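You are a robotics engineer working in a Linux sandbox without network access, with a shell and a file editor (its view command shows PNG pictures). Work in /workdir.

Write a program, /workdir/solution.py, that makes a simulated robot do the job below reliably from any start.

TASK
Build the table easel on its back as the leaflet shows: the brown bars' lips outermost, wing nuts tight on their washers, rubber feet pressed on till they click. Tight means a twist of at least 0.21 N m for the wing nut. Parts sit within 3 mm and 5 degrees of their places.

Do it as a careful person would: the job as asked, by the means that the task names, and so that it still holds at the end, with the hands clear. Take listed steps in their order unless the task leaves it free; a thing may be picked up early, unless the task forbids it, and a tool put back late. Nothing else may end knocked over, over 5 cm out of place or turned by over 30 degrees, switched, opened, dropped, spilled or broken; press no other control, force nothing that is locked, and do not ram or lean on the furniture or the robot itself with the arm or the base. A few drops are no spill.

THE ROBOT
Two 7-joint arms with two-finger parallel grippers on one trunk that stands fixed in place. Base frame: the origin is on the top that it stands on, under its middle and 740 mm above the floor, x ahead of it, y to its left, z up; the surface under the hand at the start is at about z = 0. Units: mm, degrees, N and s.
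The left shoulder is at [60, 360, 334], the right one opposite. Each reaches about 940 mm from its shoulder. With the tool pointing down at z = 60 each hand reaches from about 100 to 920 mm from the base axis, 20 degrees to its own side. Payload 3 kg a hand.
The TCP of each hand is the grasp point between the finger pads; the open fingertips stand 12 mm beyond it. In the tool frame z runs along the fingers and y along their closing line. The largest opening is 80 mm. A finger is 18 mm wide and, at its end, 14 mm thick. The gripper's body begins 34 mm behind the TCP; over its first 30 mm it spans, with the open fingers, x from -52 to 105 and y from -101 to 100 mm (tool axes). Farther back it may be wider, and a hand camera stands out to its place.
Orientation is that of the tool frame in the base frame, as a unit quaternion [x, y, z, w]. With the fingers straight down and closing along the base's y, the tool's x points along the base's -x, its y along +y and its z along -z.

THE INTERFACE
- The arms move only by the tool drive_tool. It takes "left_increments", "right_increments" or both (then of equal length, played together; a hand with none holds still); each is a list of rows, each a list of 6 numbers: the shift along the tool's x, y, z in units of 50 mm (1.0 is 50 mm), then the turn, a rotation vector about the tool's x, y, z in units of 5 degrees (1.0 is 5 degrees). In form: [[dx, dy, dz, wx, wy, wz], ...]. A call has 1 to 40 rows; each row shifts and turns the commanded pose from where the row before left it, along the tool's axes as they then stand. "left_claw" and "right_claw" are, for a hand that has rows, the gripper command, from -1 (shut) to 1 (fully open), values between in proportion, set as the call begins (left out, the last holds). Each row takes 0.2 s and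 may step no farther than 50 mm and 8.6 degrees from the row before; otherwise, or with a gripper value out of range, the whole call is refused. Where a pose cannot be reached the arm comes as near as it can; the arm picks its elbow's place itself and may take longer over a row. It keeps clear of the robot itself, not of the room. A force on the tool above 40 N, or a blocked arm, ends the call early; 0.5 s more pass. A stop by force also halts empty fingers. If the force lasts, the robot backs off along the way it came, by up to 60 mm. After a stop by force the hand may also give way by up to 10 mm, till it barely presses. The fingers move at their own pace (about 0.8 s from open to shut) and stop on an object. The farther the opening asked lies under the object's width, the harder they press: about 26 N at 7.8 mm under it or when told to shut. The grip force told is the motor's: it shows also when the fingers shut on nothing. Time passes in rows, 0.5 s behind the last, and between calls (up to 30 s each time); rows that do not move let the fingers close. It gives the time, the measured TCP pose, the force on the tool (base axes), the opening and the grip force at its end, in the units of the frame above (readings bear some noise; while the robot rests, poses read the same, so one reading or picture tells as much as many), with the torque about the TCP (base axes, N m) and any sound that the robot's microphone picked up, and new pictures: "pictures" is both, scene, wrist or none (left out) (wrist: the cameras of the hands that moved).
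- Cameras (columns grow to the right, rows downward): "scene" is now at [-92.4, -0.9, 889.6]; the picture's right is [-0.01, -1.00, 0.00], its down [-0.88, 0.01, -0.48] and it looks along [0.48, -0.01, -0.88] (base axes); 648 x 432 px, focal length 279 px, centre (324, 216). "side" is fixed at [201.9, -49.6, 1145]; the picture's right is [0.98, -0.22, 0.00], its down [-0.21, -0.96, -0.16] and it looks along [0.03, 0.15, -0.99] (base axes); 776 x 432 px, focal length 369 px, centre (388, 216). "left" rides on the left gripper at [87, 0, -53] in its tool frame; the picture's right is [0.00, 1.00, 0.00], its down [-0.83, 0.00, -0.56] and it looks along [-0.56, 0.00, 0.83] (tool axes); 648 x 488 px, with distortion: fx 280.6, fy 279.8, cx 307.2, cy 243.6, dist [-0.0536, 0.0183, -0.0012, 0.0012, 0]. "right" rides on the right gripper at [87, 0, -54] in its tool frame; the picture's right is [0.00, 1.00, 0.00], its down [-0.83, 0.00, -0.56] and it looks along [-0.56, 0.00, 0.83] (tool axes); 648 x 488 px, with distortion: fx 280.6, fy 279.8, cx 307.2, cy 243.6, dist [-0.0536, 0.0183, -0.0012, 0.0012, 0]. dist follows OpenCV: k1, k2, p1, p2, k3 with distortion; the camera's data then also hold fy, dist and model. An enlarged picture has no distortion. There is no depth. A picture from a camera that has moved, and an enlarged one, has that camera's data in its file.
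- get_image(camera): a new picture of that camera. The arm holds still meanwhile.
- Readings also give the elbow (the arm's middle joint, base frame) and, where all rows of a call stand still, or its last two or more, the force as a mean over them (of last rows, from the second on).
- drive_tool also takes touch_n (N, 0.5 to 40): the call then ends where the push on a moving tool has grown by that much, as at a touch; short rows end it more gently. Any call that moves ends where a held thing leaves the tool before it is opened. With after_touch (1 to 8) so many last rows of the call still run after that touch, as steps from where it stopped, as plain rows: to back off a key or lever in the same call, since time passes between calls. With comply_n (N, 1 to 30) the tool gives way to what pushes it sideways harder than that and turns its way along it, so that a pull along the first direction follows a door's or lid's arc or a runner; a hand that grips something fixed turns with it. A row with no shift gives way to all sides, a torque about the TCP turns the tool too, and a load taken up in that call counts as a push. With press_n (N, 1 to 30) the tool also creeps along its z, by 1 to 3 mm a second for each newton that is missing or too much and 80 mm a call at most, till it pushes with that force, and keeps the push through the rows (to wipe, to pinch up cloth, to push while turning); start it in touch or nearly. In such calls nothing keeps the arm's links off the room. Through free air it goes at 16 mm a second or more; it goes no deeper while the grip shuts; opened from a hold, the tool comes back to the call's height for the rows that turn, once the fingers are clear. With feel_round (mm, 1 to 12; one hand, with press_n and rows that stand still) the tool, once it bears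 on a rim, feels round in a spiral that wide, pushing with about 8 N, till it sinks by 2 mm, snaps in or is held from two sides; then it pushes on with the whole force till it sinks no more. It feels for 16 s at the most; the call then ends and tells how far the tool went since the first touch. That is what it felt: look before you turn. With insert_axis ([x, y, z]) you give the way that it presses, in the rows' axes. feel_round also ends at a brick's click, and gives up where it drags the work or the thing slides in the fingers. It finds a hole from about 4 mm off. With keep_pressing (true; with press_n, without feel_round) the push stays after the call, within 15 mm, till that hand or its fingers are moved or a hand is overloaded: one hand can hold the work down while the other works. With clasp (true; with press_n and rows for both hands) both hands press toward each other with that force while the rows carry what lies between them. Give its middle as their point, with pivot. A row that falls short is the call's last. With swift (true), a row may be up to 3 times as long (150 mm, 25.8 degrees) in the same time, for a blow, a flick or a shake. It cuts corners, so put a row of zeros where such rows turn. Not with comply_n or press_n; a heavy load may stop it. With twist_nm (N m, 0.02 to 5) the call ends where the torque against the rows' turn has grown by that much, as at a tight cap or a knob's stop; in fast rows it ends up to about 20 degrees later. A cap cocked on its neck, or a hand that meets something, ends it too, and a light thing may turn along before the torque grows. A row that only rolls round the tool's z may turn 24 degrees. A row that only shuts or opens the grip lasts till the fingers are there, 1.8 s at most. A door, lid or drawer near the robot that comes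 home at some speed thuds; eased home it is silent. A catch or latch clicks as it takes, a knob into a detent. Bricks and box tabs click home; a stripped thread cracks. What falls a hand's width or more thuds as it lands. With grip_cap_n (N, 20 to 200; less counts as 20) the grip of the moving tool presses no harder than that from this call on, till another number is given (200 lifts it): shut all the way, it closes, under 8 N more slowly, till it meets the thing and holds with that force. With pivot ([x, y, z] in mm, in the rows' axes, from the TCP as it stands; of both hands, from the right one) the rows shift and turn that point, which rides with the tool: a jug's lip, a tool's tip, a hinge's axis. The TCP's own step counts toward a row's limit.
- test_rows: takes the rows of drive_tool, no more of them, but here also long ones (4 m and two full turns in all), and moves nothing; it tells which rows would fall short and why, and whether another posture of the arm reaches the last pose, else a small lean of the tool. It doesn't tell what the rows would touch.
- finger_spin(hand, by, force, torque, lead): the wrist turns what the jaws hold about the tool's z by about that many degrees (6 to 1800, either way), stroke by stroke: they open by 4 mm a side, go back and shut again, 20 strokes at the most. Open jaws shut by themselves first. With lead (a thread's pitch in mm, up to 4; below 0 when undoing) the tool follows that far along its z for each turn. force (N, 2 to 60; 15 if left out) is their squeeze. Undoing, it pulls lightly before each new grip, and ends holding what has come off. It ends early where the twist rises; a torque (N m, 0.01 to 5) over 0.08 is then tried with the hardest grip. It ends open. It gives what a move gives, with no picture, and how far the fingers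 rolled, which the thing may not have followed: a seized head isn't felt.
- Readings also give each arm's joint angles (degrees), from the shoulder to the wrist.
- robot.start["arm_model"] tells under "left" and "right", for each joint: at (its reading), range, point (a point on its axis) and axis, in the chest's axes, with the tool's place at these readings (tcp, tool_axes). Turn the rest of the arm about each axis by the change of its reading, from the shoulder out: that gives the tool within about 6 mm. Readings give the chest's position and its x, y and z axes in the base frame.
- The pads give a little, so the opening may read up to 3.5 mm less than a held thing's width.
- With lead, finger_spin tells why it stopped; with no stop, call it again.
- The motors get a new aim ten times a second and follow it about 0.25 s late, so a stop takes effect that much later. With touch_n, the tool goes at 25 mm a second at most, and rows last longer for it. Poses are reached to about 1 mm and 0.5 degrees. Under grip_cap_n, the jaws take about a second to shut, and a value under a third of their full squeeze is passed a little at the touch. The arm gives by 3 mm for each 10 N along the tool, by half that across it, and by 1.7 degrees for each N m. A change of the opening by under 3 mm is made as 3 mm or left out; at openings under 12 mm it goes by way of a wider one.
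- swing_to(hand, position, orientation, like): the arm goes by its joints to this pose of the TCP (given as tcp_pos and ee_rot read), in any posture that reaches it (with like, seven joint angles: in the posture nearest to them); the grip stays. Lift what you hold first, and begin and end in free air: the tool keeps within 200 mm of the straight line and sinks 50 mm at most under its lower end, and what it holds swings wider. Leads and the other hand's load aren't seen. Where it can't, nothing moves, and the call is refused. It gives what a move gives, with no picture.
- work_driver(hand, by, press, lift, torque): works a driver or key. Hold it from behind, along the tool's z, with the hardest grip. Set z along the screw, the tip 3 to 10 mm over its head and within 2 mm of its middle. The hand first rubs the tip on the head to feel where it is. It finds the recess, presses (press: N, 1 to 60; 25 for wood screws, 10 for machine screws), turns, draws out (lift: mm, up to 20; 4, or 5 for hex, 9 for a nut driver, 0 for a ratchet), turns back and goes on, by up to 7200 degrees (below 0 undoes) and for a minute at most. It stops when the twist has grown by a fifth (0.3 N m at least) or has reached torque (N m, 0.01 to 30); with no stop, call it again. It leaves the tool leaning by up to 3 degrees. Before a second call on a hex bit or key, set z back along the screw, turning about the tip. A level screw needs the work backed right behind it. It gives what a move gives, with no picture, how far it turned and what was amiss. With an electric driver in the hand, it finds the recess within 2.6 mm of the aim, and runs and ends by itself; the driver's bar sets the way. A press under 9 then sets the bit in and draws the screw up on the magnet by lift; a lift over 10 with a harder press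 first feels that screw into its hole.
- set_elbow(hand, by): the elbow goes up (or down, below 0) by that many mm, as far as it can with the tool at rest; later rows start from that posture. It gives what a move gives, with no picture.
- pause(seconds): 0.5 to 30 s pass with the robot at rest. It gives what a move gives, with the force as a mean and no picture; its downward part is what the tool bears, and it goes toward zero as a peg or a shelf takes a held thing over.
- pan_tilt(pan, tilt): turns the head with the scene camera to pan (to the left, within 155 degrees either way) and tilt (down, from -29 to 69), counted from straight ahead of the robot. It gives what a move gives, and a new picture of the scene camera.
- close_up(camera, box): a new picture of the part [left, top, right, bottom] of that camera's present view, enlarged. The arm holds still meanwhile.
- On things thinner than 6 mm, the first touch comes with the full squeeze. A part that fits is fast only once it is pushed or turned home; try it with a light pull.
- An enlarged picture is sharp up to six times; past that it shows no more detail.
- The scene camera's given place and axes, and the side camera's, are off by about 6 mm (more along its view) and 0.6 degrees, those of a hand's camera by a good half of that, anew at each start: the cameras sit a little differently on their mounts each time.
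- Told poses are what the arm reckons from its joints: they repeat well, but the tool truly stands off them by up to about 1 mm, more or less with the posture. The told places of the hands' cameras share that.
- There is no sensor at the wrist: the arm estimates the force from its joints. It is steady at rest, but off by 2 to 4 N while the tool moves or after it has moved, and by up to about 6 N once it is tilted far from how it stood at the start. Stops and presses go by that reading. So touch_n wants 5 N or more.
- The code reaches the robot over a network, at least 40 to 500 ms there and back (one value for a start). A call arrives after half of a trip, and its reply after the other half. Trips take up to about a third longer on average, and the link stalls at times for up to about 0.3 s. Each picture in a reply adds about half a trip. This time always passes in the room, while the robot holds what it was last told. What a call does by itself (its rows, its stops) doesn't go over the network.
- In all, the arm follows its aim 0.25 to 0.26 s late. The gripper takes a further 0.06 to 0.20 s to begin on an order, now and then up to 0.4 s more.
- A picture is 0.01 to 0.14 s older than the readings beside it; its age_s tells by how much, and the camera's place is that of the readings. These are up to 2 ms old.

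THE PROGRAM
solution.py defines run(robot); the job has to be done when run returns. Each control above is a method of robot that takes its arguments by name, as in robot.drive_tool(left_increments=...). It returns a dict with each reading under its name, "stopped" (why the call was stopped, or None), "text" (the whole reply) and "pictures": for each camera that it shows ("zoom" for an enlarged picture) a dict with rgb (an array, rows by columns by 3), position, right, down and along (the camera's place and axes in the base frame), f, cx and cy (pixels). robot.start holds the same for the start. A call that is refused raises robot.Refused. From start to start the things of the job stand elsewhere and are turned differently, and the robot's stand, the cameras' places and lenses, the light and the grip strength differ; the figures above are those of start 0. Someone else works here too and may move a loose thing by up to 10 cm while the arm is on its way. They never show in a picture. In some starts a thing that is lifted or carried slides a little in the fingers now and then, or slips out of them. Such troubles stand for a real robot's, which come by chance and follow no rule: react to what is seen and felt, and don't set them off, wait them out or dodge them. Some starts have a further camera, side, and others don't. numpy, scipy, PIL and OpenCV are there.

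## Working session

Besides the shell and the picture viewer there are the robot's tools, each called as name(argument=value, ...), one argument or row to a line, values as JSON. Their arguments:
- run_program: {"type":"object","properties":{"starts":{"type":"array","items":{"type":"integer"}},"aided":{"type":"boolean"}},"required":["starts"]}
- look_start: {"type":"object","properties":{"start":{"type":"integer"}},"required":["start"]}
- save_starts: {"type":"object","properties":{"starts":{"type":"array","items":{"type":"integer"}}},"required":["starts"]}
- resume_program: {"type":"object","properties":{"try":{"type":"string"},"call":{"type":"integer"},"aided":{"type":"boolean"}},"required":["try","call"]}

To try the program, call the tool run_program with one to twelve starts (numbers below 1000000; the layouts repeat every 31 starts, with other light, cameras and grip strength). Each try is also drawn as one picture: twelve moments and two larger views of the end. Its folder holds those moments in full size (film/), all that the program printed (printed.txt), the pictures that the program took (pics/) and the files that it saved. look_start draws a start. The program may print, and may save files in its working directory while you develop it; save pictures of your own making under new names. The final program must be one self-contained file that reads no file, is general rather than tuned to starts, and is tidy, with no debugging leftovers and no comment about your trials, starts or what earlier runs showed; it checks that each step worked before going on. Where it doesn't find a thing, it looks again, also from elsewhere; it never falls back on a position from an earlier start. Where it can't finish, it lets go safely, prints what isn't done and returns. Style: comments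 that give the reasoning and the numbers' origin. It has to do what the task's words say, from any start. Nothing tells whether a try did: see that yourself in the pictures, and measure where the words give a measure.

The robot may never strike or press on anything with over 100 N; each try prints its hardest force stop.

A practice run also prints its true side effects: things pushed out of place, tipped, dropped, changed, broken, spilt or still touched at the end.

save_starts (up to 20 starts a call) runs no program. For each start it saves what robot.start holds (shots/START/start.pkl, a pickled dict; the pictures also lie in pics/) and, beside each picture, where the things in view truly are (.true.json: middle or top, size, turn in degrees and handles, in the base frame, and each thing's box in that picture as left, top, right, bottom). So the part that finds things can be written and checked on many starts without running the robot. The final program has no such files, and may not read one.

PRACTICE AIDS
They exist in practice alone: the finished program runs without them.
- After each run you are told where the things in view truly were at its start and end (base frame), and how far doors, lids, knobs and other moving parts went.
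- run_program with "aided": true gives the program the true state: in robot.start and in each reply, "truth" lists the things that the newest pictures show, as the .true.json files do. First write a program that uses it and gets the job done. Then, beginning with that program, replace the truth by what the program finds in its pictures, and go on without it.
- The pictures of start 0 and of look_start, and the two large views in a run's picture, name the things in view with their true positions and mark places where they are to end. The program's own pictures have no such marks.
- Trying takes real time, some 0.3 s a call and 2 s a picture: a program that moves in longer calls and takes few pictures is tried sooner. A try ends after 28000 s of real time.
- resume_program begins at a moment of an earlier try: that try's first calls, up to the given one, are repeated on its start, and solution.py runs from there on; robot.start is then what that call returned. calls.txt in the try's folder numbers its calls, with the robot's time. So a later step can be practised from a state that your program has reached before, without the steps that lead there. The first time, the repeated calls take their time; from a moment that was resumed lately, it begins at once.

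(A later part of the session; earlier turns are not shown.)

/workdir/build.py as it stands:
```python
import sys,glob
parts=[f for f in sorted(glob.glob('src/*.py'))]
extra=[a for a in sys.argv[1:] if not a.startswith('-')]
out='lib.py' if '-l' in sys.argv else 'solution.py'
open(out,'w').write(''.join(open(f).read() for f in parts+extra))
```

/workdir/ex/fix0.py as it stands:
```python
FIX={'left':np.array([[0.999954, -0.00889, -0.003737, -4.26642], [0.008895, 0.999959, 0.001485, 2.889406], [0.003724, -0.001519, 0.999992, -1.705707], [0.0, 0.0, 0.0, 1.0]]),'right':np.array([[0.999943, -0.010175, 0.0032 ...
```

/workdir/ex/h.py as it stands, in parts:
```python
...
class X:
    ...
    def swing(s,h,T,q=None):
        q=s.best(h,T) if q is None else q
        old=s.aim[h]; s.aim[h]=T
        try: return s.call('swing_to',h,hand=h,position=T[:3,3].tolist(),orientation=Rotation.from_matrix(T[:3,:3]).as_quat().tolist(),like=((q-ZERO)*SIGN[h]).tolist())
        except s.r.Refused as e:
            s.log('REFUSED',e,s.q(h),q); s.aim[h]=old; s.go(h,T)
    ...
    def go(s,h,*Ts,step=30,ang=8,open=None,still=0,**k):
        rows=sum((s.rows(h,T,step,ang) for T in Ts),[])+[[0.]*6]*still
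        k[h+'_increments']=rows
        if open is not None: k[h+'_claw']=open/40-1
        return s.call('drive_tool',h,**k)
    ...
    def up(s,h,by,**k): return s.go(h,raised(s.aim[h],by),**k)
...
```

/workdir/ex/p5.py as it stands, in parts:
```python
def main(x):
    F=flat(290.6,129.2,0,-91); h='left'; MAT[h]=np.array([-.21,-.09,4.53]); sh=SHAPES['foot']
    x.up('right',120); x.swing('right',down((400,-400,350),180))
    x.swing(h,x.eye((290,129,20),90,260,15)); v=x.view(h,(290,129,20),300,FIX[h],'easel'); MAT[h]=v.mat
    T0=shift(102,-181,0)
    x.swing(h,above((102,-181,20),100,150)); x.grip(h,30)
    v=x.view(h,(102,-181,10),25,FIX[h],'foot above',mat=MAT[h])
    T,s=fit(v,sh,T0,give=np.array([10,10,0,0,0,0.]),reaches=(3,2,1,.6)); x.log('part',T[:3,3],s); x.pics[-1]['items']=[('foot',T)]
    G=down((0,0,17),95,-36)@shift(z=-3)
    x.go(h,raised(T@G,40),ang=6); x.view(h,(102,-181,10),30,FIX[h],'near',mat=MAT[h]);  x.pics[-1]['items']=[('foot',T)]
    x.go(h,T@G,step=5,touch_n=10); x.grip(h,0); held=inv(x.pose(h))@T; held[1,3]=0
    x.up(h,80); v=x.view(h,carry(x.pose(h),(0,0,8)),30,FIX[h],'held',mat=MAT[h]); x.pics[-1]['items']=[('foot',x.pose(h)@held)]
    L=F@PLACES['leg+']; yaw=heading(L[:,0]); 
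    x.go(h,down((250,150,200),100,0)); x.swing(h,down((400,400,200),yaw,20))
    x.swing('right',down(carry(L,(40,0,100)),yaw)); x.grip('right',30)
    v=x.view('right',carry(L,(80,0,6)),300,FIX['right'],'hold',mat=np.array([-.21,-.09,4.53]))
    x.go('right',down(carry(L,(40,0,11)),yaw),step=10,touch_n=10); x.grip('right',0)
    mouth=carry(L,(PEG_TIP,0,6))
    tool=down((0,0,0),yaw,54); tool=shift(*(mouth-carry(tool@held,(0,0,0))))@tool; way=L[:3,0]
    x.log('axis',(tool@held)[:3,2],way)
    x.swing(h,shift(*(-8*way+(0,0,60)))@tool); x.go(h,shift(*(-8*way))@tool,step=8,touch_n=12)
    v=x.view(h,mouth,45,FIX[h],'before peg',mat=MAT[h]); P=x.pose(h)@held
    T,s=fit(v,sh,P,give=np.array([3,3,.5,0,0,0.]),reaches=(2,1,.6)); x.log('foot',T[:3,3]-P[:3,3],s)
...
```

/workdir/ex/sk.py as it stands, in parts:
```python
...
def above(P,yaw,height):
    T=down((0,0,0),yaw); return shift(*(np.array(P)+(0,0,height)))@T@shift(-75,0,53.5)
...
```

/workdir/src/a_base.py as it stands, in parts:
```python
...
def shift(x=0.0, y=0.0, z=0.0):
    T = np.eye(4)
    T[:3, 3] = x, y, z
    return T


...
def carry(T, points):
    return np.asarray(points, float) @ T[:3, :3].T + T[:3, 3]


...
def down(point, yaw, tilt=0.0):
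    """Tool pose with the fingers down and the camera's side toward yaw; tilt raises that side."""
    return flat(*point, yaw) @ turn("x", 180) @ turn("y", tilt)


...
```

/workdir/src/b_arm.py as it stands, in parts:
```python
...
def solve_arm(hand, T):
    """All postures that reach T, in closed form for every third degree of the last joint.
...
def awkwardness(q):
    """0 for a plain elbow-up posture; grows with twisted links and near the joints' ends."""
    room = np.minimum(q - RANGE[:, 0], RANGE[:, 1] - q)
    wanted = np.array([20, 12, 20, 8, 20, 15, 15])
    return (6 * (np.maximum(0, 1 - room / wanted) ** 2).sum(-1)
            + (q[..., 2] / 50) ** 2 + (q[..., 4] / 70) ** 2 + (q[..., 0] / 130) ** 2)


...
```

View /workdir/pics/lay.png

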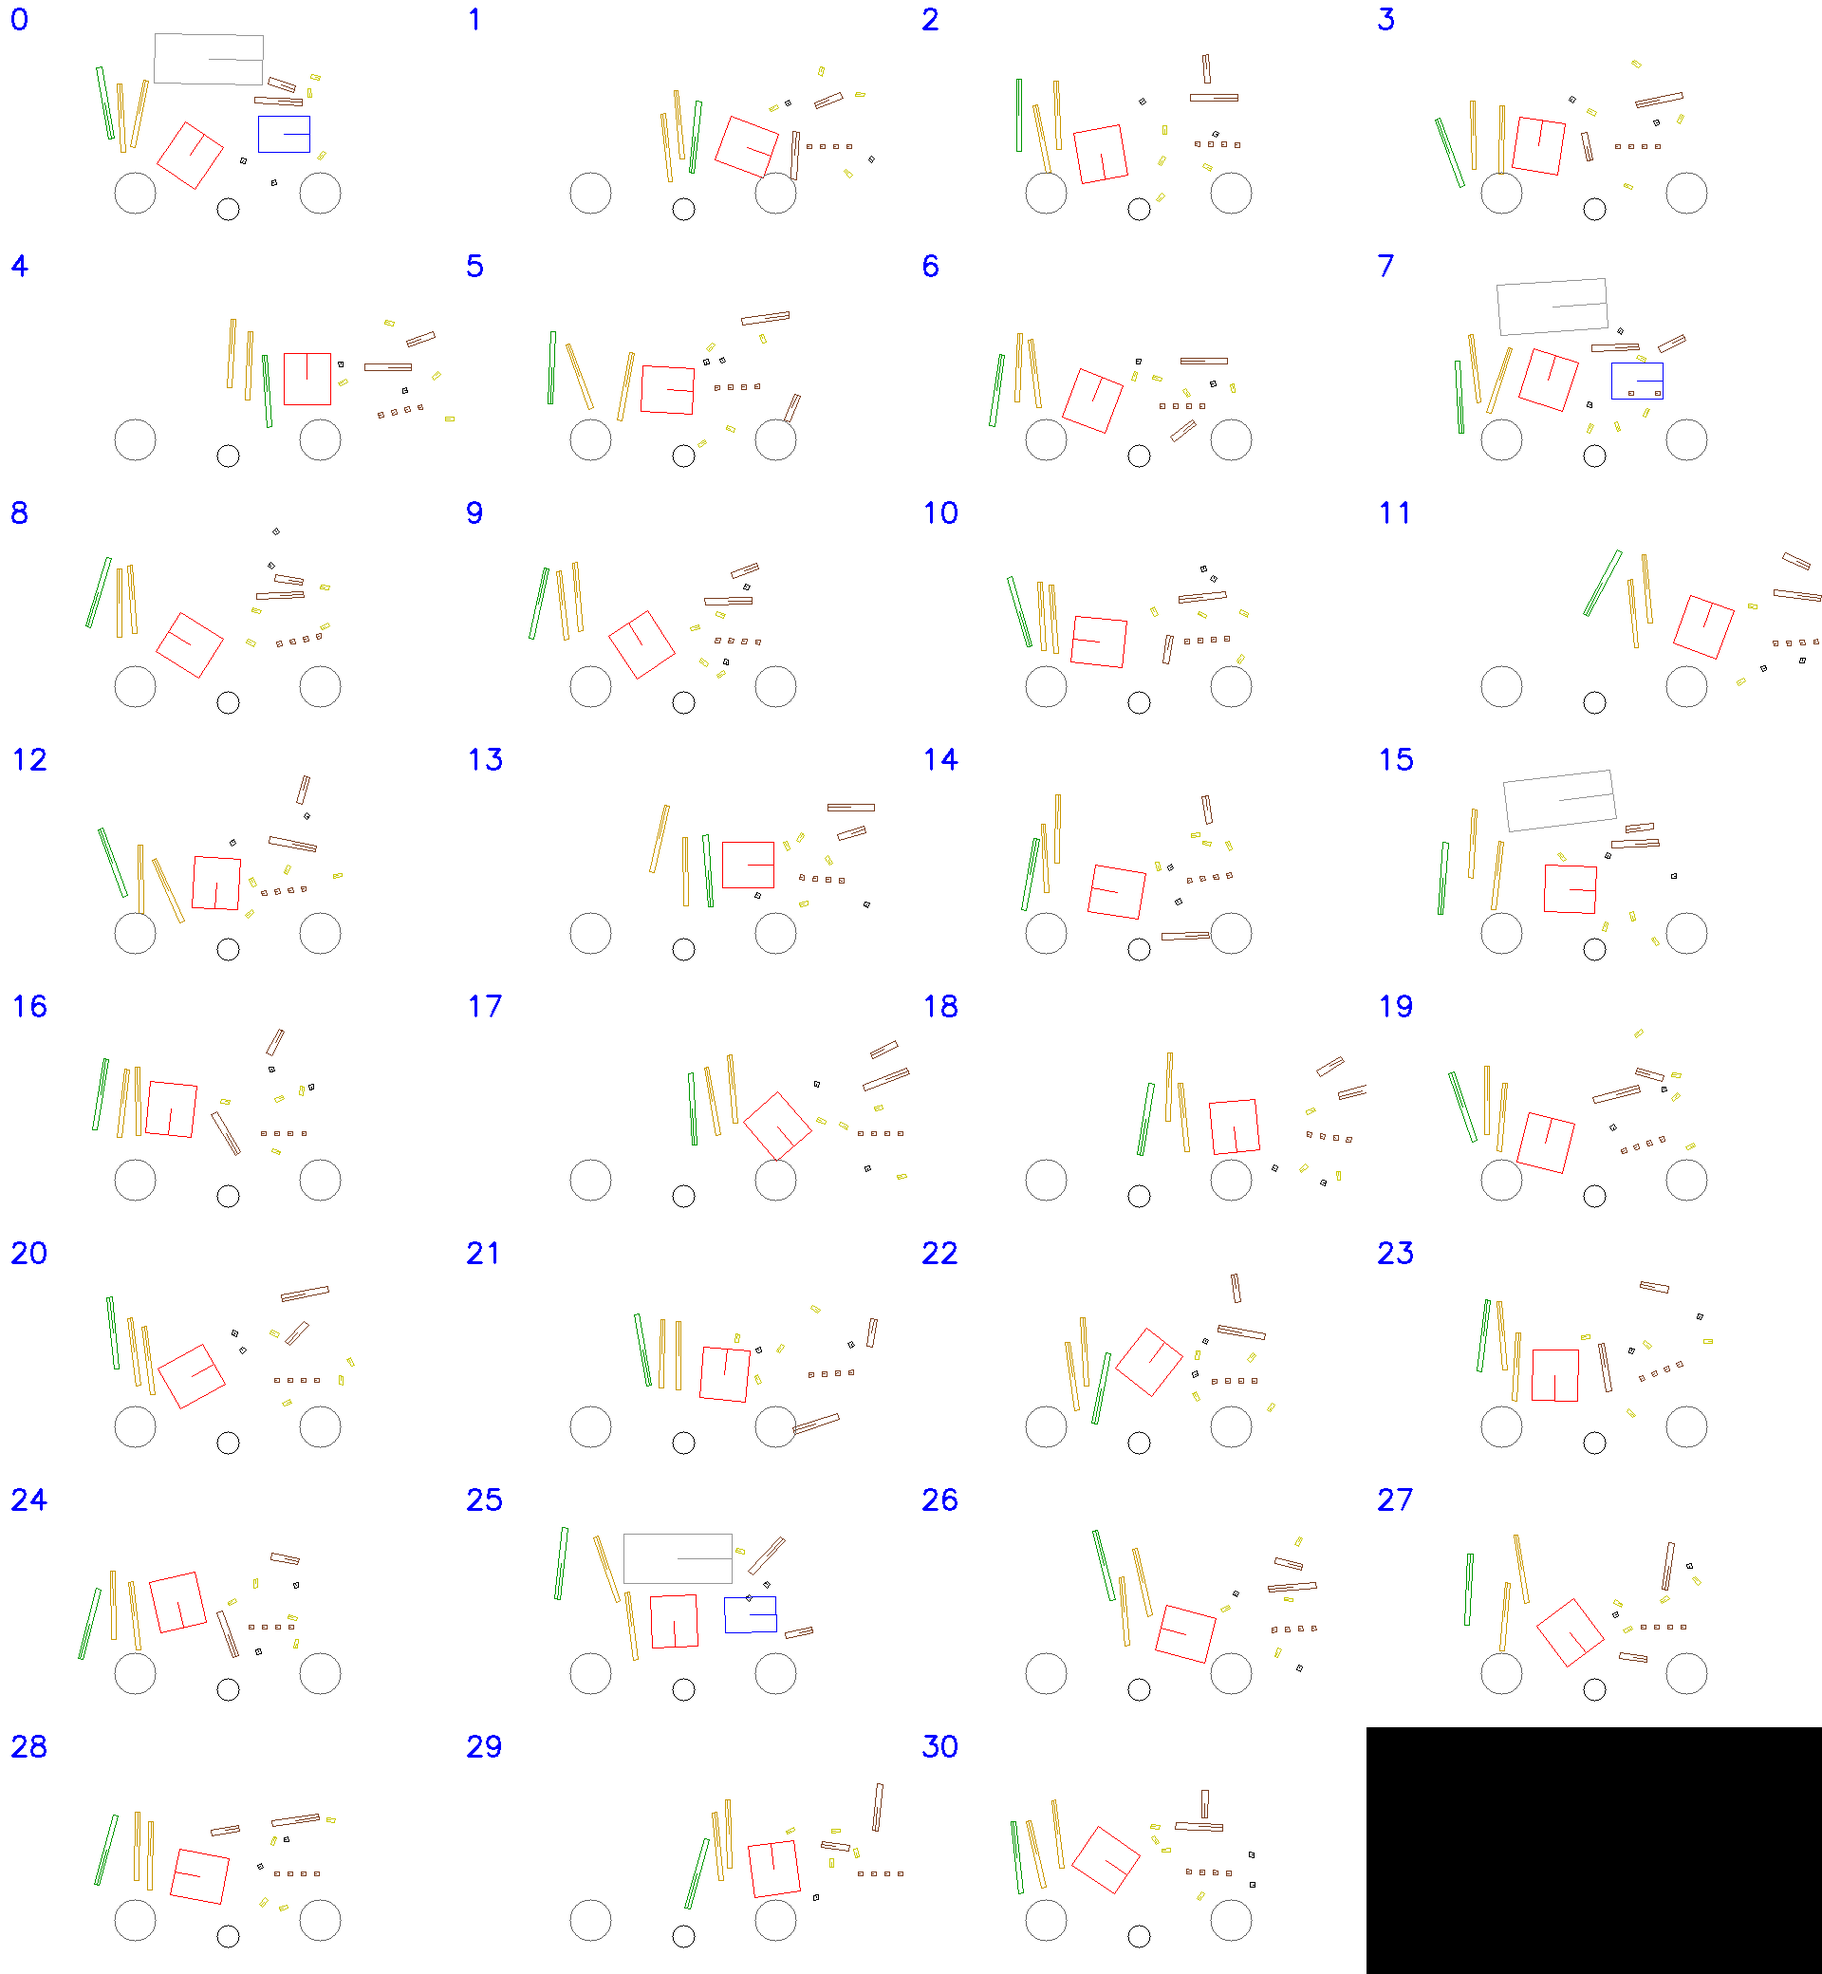

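```bash
cd /workdir && cat lay.py show.py && cat runs/019_start0/log.txt | cut -c1-260 | head -30
```

```text
import pickle,json,glob,numpy as np,cv2
def truth(i):
    out=[]
    for f in glob.glob(f'shots/{i}/pics/*.true.json'):
        for t in json.load(open(f))['things']:
            if 'yaw' not in t: print('NOYAW',i,t); continue
            if not any(o['name']==t['name'] and o['centre']==t['centre'] for o in out): out.append(t)
    return out
if __name__=='__main__':
    ims=[]
    for i in range(31):
        s=pickle.load(open(f'shots/{i}/start.pkl','rb'))
        T=truth(i)
        print(i,list(s['pictures']),'head' if 'head pan, tilt' in s else '',np.round(s['left_tcp_pos']),np.round(s['right_tcp_pos']))
        print('    ',' | '.join(f"{t['name'].split()[-1]} {t['centre'][0]:.0f},{t['centre'][1]:.0f},{t['centre'][2]:.0f} y{t['yaw']:.0f}"+(f" t{t['tilt']}" if t['tilt'] and 'leg' not in t['name'] else '') for t in sorted(T,key=lambda t:t['name'])))
        im=np.full((330,480,3),255,np.uint8)
        P=lambda x,y:(int(240-y*0.27),int(270-x*0.33*0.82))
        for t in T:
            sx,sy,sz=t['size']
            if t['name']=='easel leg': sx,sy=266,18
            a=np.radians(t['yaw']);c=np.array(t['centre'][:2])
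            R=np.array([[np.cos(a),-np.sin(a)],[np.sin(a),np.cos(a)]])
            pts=np.array([P(*(c+R@np.array([u*sx/2,v*sy/2]))) for u,v in((1,1),(1,-1),(-1,-1),(-1,1))])
            col={'frame':(0,0,255),'leg':(0,150,200),'mast':(0,150,0),'nut':(0,200,200),'foot':(0,0,0),'board':(255,0,0),'leaflet':(150,150,150)}.get(t['name'].split()[-1],(30,60,120))
            cv2.polylines(im,[pts],True,col,1)
            cv2.line(im,P(*c),P(*(c+R@np.array([sx/2,0]))),col,1)
        for y in(360,-360): cv2.circle(im,P(60,y),22,(100,100,100),1)
        cv2.circle(im,P(0,0),12,(0,0,0),1)
        cv2.putText(im,str(i),(10,30),0,1,(255,0,0),2)
        ims.append(im[50:310])
        cv2.putText(ims[-1],str(i),(10,30),0,1,(255,0,0),2)
    ims.append(ims[0]*0)
    cv2.imwrite('pics/lay.png',np.vstack([np.hstack(ims[i:i+4]) for i in range(0,32,4)]))
from dbg import *
import sys
run=sys.argv[1] if sys.argv[1]!='-' else sorted(glob.glob('runs/*'))[-1]
Z=pickle.load(open(run+'/zooms.pkl','rb')); fixes=pickle.load(open('fix0.pkl','rb'))
cols=int(sys.argv[2]); w=int(sys.argv[3]); ims=[]
for i in sys.argv[4:]:
    z=Z[int(i)]; v=mkview(z,fixes[z['hand']],np.array([-.3,-.08,4.6]))
    im=overlay(v,[(SHAPES[k],T) for k,T in z.get('items',[])]); cv2.putText(im,i+' '+z['tag'],(5,22),0,.7,(255,255,255),2); ims.append(im)
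grid(ims,cols,w=w)
1 245.4 drive_tool r [ 316.7 -246.1  214.2] err [-0.6  -0.2   1.    0.11 -0.23 -0.  ] F [ 2.5 -1.7 -0.8] M [ 0.08  0.24 -0.13] open 25.8 0.1  
2 248.2 swing_to r [ 400.7 -400.3  349.9] err [ 0.7  -0.3  -0.1   0.23  0.23  0.34] F [ 0.1 -0.8 -0.6] M [ 0.06 -0.06  0.  ] open 25.8 0.0  
3 251.0 swing_to l [289.6  69.6 205.7] err [-0.4  -0.19  0.13  0.03 -0.1   0.15] F [-1.  -0.7  2.6] M [ 0.08 -0.04 -0.26] open 31.2 0.1  
4 zoom 0 easel
REFUSED it found no way there; nothing moved [ -43.4  -12.6  -11.7 -151.2    7.7  126.4   75.1] [ -77.02   29.08   -8.11 -112.37    6.26  141.03   36.  ]
5 254.6 drive_tool l [ 147.1 -196.2  132.1] err [32.08 58.66 15.6   2.99  0.18 -1.89] F [ 0.8 -0.1  0.1] M [ 0.02  0.15 -0.07] open 31.2 0.1  ['left hand out of reach, approached as far as the arm can: row 11 (row 11: the arm would meet the other arm; short by
6 255.5 drive_tool l [ 147.2 -196.1  132.2] err [32.18 58.76 15.7   2.91  0.25 -1.89] F [ 0.7 -0.1  0.1] M [ 0.02  0.15 -0.07] open 31.2 0.1  
7 zoom 1 foot above
part [ 101.38 -181.6     0.  ] 0.9411764705882353
8 257.9 drive_tool l [ 135.4 -116.9   79.7] err [34.18 62.95 20.27  2.78  0.48 -1.79] F [ 1.4 -3.   2.4] M [ 0.35  0.19 -0.1 ] open 31.2 0.1  
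9 zoom 2 near
10 259.8 drive_tool l [ 135.5 -117.7   66.9] err [34.28 62.15 47.47  2.86  0.41 -1.77] F [ 1.1 -1.6  2.1] M [ 0.4   0.19 -0.1 ] open 31.2 0.1  ['left hand out of reach, approached as far as the arm can: row 4 (row 4: joint 6 at its end (1 is at the shoulder); 
11 260.9 drive_tool l [ 135.4 -117.7   66.9] err [34.18 62.15 47.47  2.86  0.41 -1.77] F [ 1.1 -1.6  2.2] M [ 0.4   0.19 -0.1 ] open 0.0 19.1  
12 262.2 drive_tool l [ 136.  -121.2  147.2] err [34.78 58.65 47.77  2.89  0.28 -1.64] F [ 0.7 -2.5 -0.8] M [0.31 0.05 0.03] open 0.0 19.7  
13 zoom 3 held
14 267.1 drive_tool l [296.2 197.1 265.2] err [46.2  47.1  65.2   2.89  0.42 -2.05] F [-1.2 -1.4 -1.1] M [ 0.19  0.01 -0.17] open 0.0 19.6  
15 271.7 swing_to l [400.3 399.7 199.7] err [ 0.3  -0.3  -0.3   0.16 -0.06 -0.1 ] F [ 1.3 -0.5 -0.8] M [-0.02  0.18 -0.2 ] open 0.0 18.7  
16 274.2 swing_to r [336.9  89.8 113.9] err [-0.52  0.51 -0.1  -0.09 -0.07  0.02] F [ 1.3 -0.1 -1.1] M [ 0.    0.11 -0.05] open 25.8 0.0  
17 275.3 drive_tool r [337.1  89.4 114. ] err [-0.32  0.11  0.   -0.09 -0.07 -0.14] F [ 1.2  0.1 -1.1] M [-0.02  0.1  -0.05] open 29.8 0.0  
18 zoom 4 hold
19 279.9 drive_tool r [336.9  89.1  24.7] err [-0.52 -0.19 -0.3  -0.   -0.   -0.14] F [ 0.5  0.  -0.6] M [-0.1   0.06  0.07] open 29.8 0.0  
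20 281.2 drive_tool r [336.9  89.1  24.8] err [-0.52 -0.19 -0.2  -0.   -0.   -0.14] F [ 0.3 -0.2 -0.2] M [0.01 0.05 0.1 ] open 17.4 26.1  
axis [0.23 0.97 0.05] [-0.23 -0.97  0.  ]
21 283.1 swing_to l [399.1 351.8 145.5] err [-0.3  -0.67  0.33 -0.03 -0.17  0.04] F [ 1.9 -3.8 -0.1] M [ 0.39  0.24 -0.36] open 0.0 18.5  
22 286.2 drive_tool l [399.7 352.3  84.4] err [ 0.3  -0.17 -0.77  0.16 -0.16  0.11] F [ 2.  -3.2  1.4] M [ 0.65  0.27 -0.23] open 0.0 18.7  
23 zoom 5 before peg
foot [-0.01 -0.01  0.  ] 0.002250978085039943
leg [0.51 1.21 0.  ] 0.9358974358974357
d [-1.91 -6.55  0.98]
24 287.7 drive_tool l [397.7 347.4  84.6] err [-0.25 -0.46 -0.57  0.05 -0.11 -0.  ] F [ 1.5 -3.3  0.5] M [ 0.32  0.2  -0.33] open 0.0 19.2  
```

```bash
cd /workdir && cat > t.py <<'E'
from dbg import *
for yaw in range(-180,180,20):
    G=down((187,-60,17),yaw,-36)@shift(z=-3)
    q=solve_arm('left',G)
    if len(q):
        c=awkwardness(q); print(yaw,q[c.argmin()],c.min().round(2))
    else: print(yaw,None)
E
python3 t.py
```

```text
-180 [ -94.43   26.17   14.2  -140.13   74.86  149.45 -108.  ] 1.75
-160 [ -77.05   27.46   -4.56 -135.46   60.68  135.96 -111.  ] 1.11
-140 [ -77.78   29.73   -4.   -130.32   43.58  129.72 -114.  ] 0.75
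-120 [ -74.52   32.12   -5.77 -125.1    30.64  123.47 -120.  ] 0.53
-100 [ -74.14   33.79   -3.56 -121.23   17.19  119.76 -126.  ] 0.39
-80 [ -68.46   34.81   -5.83 -119.23    7.52  117.7  -135.  ] 0.3
-60 [ -63.09   34.71   -7.57 -119.78   -2.24  118.77 -144.  ] 0.26
-40 [ -63.03   33.27   -4.45 -122.63  -15.76  122.18 -150.  ] 0.32
-20 [ -76.34   31.88   10.77 -126.34  -37.69  123.69 -150.  ] 0.71
0 [   1.9    55.77  -55.57 -134.22   27.73  141.42  150.  ] 1.42
20 [  -1.48   47.66  -51.66 -142.6     8.05  160.58  150.  ] 1.11
40 [  -0.03   49.2   -50.51 -149.     12.37  178.59  132.  ] 1.05
60 [ -10.4    46.2   -39.82 -152.69   24.94  199.2   102.  ] 0.81
80 [ -70.66   24.2    -1.83 -141.48 -139.13  156.36 -150.  ] 4.27
100 [  22.73   78.64  -60.39 -148.05  147.08  135.03  -24.  ] 6.05
120 [ -18.54   35.19  -45.29 -145.12  146.35  145.56  -90.  ] 5.29
140 [ -58.73   24.63  -14.41 -143.09  128.58  149.85 -111.  ] 3.66
160 [-140.93   47.88   43.29 -151.42  -26.35  192.29  -18.  ] 2.07
```

```bash
cd /workdir && python3 - <<'E'
s=open('ex/p5.py').read()
s=s.replace("x.swing('right',down((400,-400,350),180))","x.swing('right',down((350,-650,400),130))")
s=s.replace("T0=shift(102,-181,0)","T0=shift(187,-60,0)").replace("above((102,-181,20),100,150)","above((187,-60,20),-90,150)").replace("(102,-181,10)","(187,-60,10)").replace("down((0,0,17),95,-36)","down((0,0,17),-90,-36)")
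s=s.replace("x.go(h,down((250,150,200),100,0)); x.swing","x.up(h,100); x.swing")
s=s.replace("x.swing('right',down(carry(L,(40,0,100)),yaw))","x.swing('right',down((350,-200,300),180)); x.swing('right',down(carry(L,(40,0,100)),yaw))")
open('ex/p5.py','w').write(s)
E
python3 build.py ex/h.py ex/fix0.py ex/sk.py ex/p5.py
```

```text
(no output)
```

resume_program(
  try="013_start0",
  call=158,
)

```text
start 0: the program ran to its end; ended at 314 s after 46 calls; force stops 0; side effects: te leg1 is still touched; picture: runs/020_start0/film.png
truly, at the start (base frame, mm): easel back frame middle [207.0, 146.0, 25.0], turned -34.0 degrees; easel leg middle [370.0, 345.0, 6.0], turned -11.0 degrees; easel leg middle [354.0, 415.0, 6.0], turned 3.0 degrees; easel mast middle [413.0, 478.0, 6.0], turned -170.0 degrees; canvas ledge middle [419.0, -198.0, 16.0], turned -93.0 degrees; top clamp bar middle [482.0, -211.0, 12.0], turned -108.0 degrees; wing nut middle [512.0, -343.0, 9.0], turned -103.0 degrees; wing nut middle [450.0, -319.0, 9.0], turned -179.0 degrees; wing nut middle [207.0, -368.0, 9.0], turned 138.0 degrees; rubber foot middle [102.0, -181.0, 10.0], turned 97.0 degrees; rubber foot middle [187.0, -60.0, 10.0], turned 169.0 degrees; easel leaflet middle [582.0, 74.0, 133.0], turned -91.0 degrees; fittings board middle [290.0, -220.0, 9.0], turned -90.0 degrees
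truly, at the end (base frame, mm): easel back frame middle [291.0, 129.0, 25.0], turned -90.0 degrees; easel leg middle [229.0, 155.0, 20.0], turned 18.0 degrees; easel leg middle [352.0, 154.0, 20.0], turned 37.0 degrees; easel mast middle [290.0, 91.0, 20.0], turned -91.0 degrees; canvas ledge middle [291.0, 217.0, 42.0], turned 180.0 degrees; top clamp bar middle [290.0, 42.0, 38.0], turned 179.0 degrees; easel washer middle [327.0, 41.0, 39.0], turned 90.0 degrees; easel washer middle [253.0, 42.0, 39.0], turned 90.0 degrees; wing nut middle [379.0, -18.0, 9.0], turned -94.0 degrees; wing nut middle [512.0, -343.0, 9.0], turned -103.0 degrees; wing nut middle [450.0, -319.0, 9.0], turned -179.0 degrees; rubber foot middle [102.0, -181.0, 10.0], turned 97.0 degrees; rubber foot middle [382.0, 280.0, 20.0], turned 167.0 degrees; easel leaflet middle [586.0, 74.0, 133.0], turned -90.0 degrees; fittings board middle [290.0, -220.0, 9.0], turned -90.0 degrees; black paint pan middle [303.0, 609.0, 6.0], turned -92.0 degrees
truly, parts that move: second light switch rocker turns from -7 (shut) to 7 (open) degrees: 7 at the start, 7 to 7 on the way, 7 at the end; light switch rocker turns from -7 (shut) to 7 (open) degrees: 7 at the start, 7 to 7 on the way, 7 at the end
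```

```bash
cd /workdir && cat runs/020_start0/log.txt | cut -c1-250 && python3 show.py - 4 480 1 2 3 5 6 7 8 9 10
```

```text
1 245.4 drive_tool r [ 316.7 -246.1  214.2] err [-0.6  -0.2   1.    0.11 -0.23 -0.  ] F [ 2.5 -1.7 -0.8] M [ 0.08  0.24 -0.13] open 25.8 0.1  
2 248.2 swing_to r [ 350.2 -650.4  399.7] err [ 0.2  -0.4  -0.3   0.26  0.01  0.2 ] F [ 1.1 -0.8 -0.7] M [0.01 0.06 0.04] open 25.8 0.0  
3 251.2 swing_to l [290.   69.3 205.5] err [ 0.   -0.49 -0.07  0.03 -0.06 -0.17] F [-0.8 -0.7  1.5] M [ 0.15 -0.09 -0.25] open 31.2 0.1  
4 zoom 0 easel
REFUSED it found no way there; nothing moved [ -44.   -12.5  -11.2 -151.2    7.9  126.4   75.2] [ -62.     -2.84   -8.06 -162.14   -1.13  159.33 -114.  ]
5 257.2 drive_tool l [187.   14.9 116.7] err [ 0.   -0.1   0.2  -0.   -0.   -0.16] F [ 0.6 -1.3  0.2] M [0.21 0.25 0.13] open 31.2 0.0  
6 258.1 drive_tool l [187.2  14.6 116.7] err [ 0.2 -0.4  0.2  0.  -0.  -0. ] F [ 0.5 -0.7  0.1] M [ 0.11  0.05 -0.03] open 31.2 0.0  
7 zoom 1 foot above
part [187.66 -60.52   0.  ] 1.0
8 260.3 drive_tool l [187.8 -62.5  59. ] err [ 0.14 -0.21 -0.43  0.02  0.23  0.08] F [-2.8  2.   2.4] M [-0.44 -0.01 -0.12] open 31.2 0.2  
9 zoom 2 near
10 262.9 drive_tool l [188.2 -63.   19.8] err [ 0.54 -0.71  0.37 -0.08  0.18 -0.03] F [-2.8 -1.9  0.9] M [ 0.17 -0.09 -0.34] open 31.2 0.1  
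11 264.0 drive_tool l [188.2 -63.   20.2] err [ 0.54 -0.71  0.77 -0.08  0.18 -0.03] F [-3.3 -1.6  2.9] M [ 0.12 -0.11 -0.36] open 14.0 25.8  
12 265.3 drive_tool l [187.5 -62.3  99.5] err [-0.16 -0.01  0.07 -0.08  0.18 -0.03] F [-1.1 -0.2 -0.7] M [ 0.1   0.06 -0.25] open 14.0 25.9  
13 zoom 3 held
14 267.1 drive_tool l [187.5 -62.4 199.9] err [-0.16 -0.11  0.47 -0.08  0.18 -0.03] F [-2.4 -0.4 -2.2] M [ 0.28 -0.06 -0.38] open 14.0 26.0  
15 273.6 swing_to l [399.8 399.7 199.8] err [-0.2  -0.3  -0.2   0.26  0.17 -0.14] F [ 1.2 -2.3 -1.5] M [ 0.44  0.24 -0.15] open 13.8 25.9  
16 276.4 swing_to r [ 350.  -199.7  300.2] err [ 0.    0.3   0.2  -0.11 -0.34 -0.11] F [ 0.5 -1.  -1.3] M [ 0.1  -0.09  0.  ] open 25.8 0.2  
17 278.9 swing_to r [337.3  89.9 113.3] err [-0.12  0.61 -0.7  -0.09 -0.07  0.18] F [-0.2 -0.8 -1.3] M [-0.02  0.09 -0.14] open 25.8 0.0  
18 280.0 drive_tool r [337.6  89.7 113.7] err [ 0.18  0.41 -0.3  -0.09 -0.07  0.02] F [ 0.2 -0.8 -0.2] M [ 0.02  0.04 -0.04] open 29.8 0.0  
19 zoom 4 hold
20 284.6 drive_tool r [337.3  89.5  25.1] err [-0.12  0.21  0.1  -0.02 -0.16  0.18] F [ 1.  -0.5  0.2] M [-0.09  0.12 -0.09] open 29.8 0.1  
21 285.7 drive_tool r [337.3  89.5  24.9] err [-0.12  0.21 -0.1   0.07 -0.09  0.18] F [ 0.9 -0.4  0.1] M [-0.07  0.11 -0.08] open 17.4 26.4  
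axis [0.23 0.97 0.  ] [-0.23 -0.97  0.  ]
22 287.5 swing_to l [389.4 309.4  82.2] err [ 0.   -0.59 -0.3  -0.22  0.07  0.1 ] F [ 0.9 -3.9  1.1] M [ 0.41  0.19 -0.23] open 13.8 26.1  
23 290.6 drive_tool l [389.7 310.2  22.5] err [ 0.3   0.21 -0.   -0.22  0.07  0.1 ] F [ 1.2 -3.6  3. ] M [ 0.56 -0.01 -0.38] open 16.0 25.6  
24 zoom 5 before peg
foot [0.28 0.15 0.01] 0.7646720712299512
leg [0.26 1.49 0.  ] 0.9413195592470657
d [-2.2  -6.64 -0.08]
25 292.1 drive_tool l [387.7 305.2  22.4] err [ 0.04 -0.1  -0.1  -0.11  0.02  0.21] F [ 2.2 -3.7  0.4] M [ 0.47  0.2  -0.45] open 16.4 25.5  
26 293.6 drive_tool l [386.7 301.6  22.1] err [-0.04  0.2  -0.4  -0.11  0.02  0.21] F [ 2.  -1.8 -1. ] M [ 0.25  0.23 -0.44] open 16.4 25.6  
push 2 went 1.816798382277533 F 1.2936332757663003 0.30896018808166165
27 294.9 drive_tool l [386.4 299.4  22.6] err [ 0.12 -0.06  0.1  -0.18  0.1   0.18] F [ 1.5 -2.2 -0.7] M [ 0.27  0.35 -0.27] open 16.4 26.2  
push 4 went 4.0269884953375366 F 1.797593312598477 0.738504815763479
28 zoom 6 push 4
29 296.6 drive_tool l [386.5 297.5  22.6] err [ 0.68 -0.01  0.1  -0.11  0.02  0.21] F [ 0.2 -2.  -1.3] M [ 0.1   0.2  -0.14] open 16.4 26.3  
push 6 went 5.853478069655813 F 1.9009049834686629 1.1793479949255212
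30 298.0 drive_tool l [385.2 295.5  22.3] err [-0.16 -0.06 -0.2  -0.11  0.02  0.21] F [ 2.2 -1.6 -1.7] M [ 0.13  0.18 -0.33] open 16.4 25.7  
push 8 went 8.098213720175712 F 1.0531142795852533 0.5265571397926266
31 299.3 drive_tool l [385.1 293.3  22.5] err [ 0.19 -0.32 -0.   -0.11  0.02  0.21] F [ 1.6 -1.4 -0.6] M [-0.03  0.26 -0.32] open 16.4 26.3  
push 10 went 10.262559744295485 F 0.9959716391648635 0.7441540915035916
32 zoom 7 push 10
33 300.9 drive_tool l [384.8 291.5  22.7] err [ 0.35 -0.17  0.2  -0.11  0.02  0.21] F [ 3.6 -1.5 -0.1] M [ 0.05  0.31 -0.44] open 16.4 26.3  
push 12 went 12.08340004287369 F 0.6348682033836608 0.6468166378831501
34 302.2 drive_tool l [384.4 290.4  22.8] err [ 0.41  0.68  0.3  -0.11  0.02  0.21] F [ 4.2  1.1 -1.1] M [ 0.05  0.35 -0.53] open 16.4 25.8  
push 14 went 13.245800210578903 F -2.033437857568308 1.809216805588334
35 303.5 drive_tool l [384.2 289.5  22.8] err [ 0.67  1.72  0.3  -0.01 -0.02  0.32] F [ 4.8  2.7 -1. ] M [ 0.17  0.24 -0.55] open 16.4 25.4  
push 16 went 14.167681382103016 F -3.728369382315863 4.2486273633491125
36 zoom 8 push 16
37 305.1 drive_tool l [384.1 289.   23.1] err [ 1.03  3.17  0.6   0.1  -0.    0.22] F [ 4.8  5.8 -0.5] M [ 0.28  0.3  -0.54] open 16.4 26.0  
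push 18 went 14.677290694675296 F -6.7458304445495445 6.218298480228023
38 306.6 drive_tool l [384.3 288.2  23.4] err [ 1.69  4.32  0.9   0.24 -0.09  0.43] F [ 4.6  7.9 -1.4] M [ 0.36  0.27 -0.4 ] open 16.4 25.6  
push 20 went 15.410146234698676 F -8.74407288163865 7.701282329004725
39 307.9 drive_tool l [384.1 287.6  23.7] err [ 1.94  5.67  1.2   0.24 -0.09  0.43] F [ 5.5  9.8 -2.4] M [ 0.37  0.21 -0.35] open 16.4 26.3  
push 22 went 16.040015045361454 F -10.799782900657776 10.220757571655975
40 309.2 drive_tool l [384.  286.1  23.5] err [ 2.3   6.11  1.    0.27 -0.13  0.36] F [ 5.7 11.2 -2.5] M [ 0.36  0.17 -0.34] open 16.4 26.1  ['heard: snap']
push 24 went 17.522998894138162 F -12.208351340284118 12.207701457264854
41 310.6 drive_tool l [383.7 285.1  23.3] err [ 2.46  7.06  0.8   0.34 -0.21  0.4 ] F [ 6.3 15.3 -3.3] M [ 0.34  0.19 -0.35] open 16.4 25.7  
push 26 went 18.565139563752822 F -16.336719205542707 15.396915382269338
42 zoom 9 pushed
43 312.2 drive_tool l [381.7 277.7  23.1] err [ 0.46 -0.34  0.6  -0.13 -0.12 -0.08] F [ 2.3 -2.6  0.3] M [ 0.32  0.2  -0.19] open 28.4 0.1  
44 313.4 drive_tool l [388.3 307.   32.8] err [ 0.19 -0.24  0.3  -0.13 -0.12 -0.08] F [-0.3 -5.9 -1. ] M [ 0.41 -0.14 -0.21] open 28.4 0.1  
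45 zoom 10 end
```

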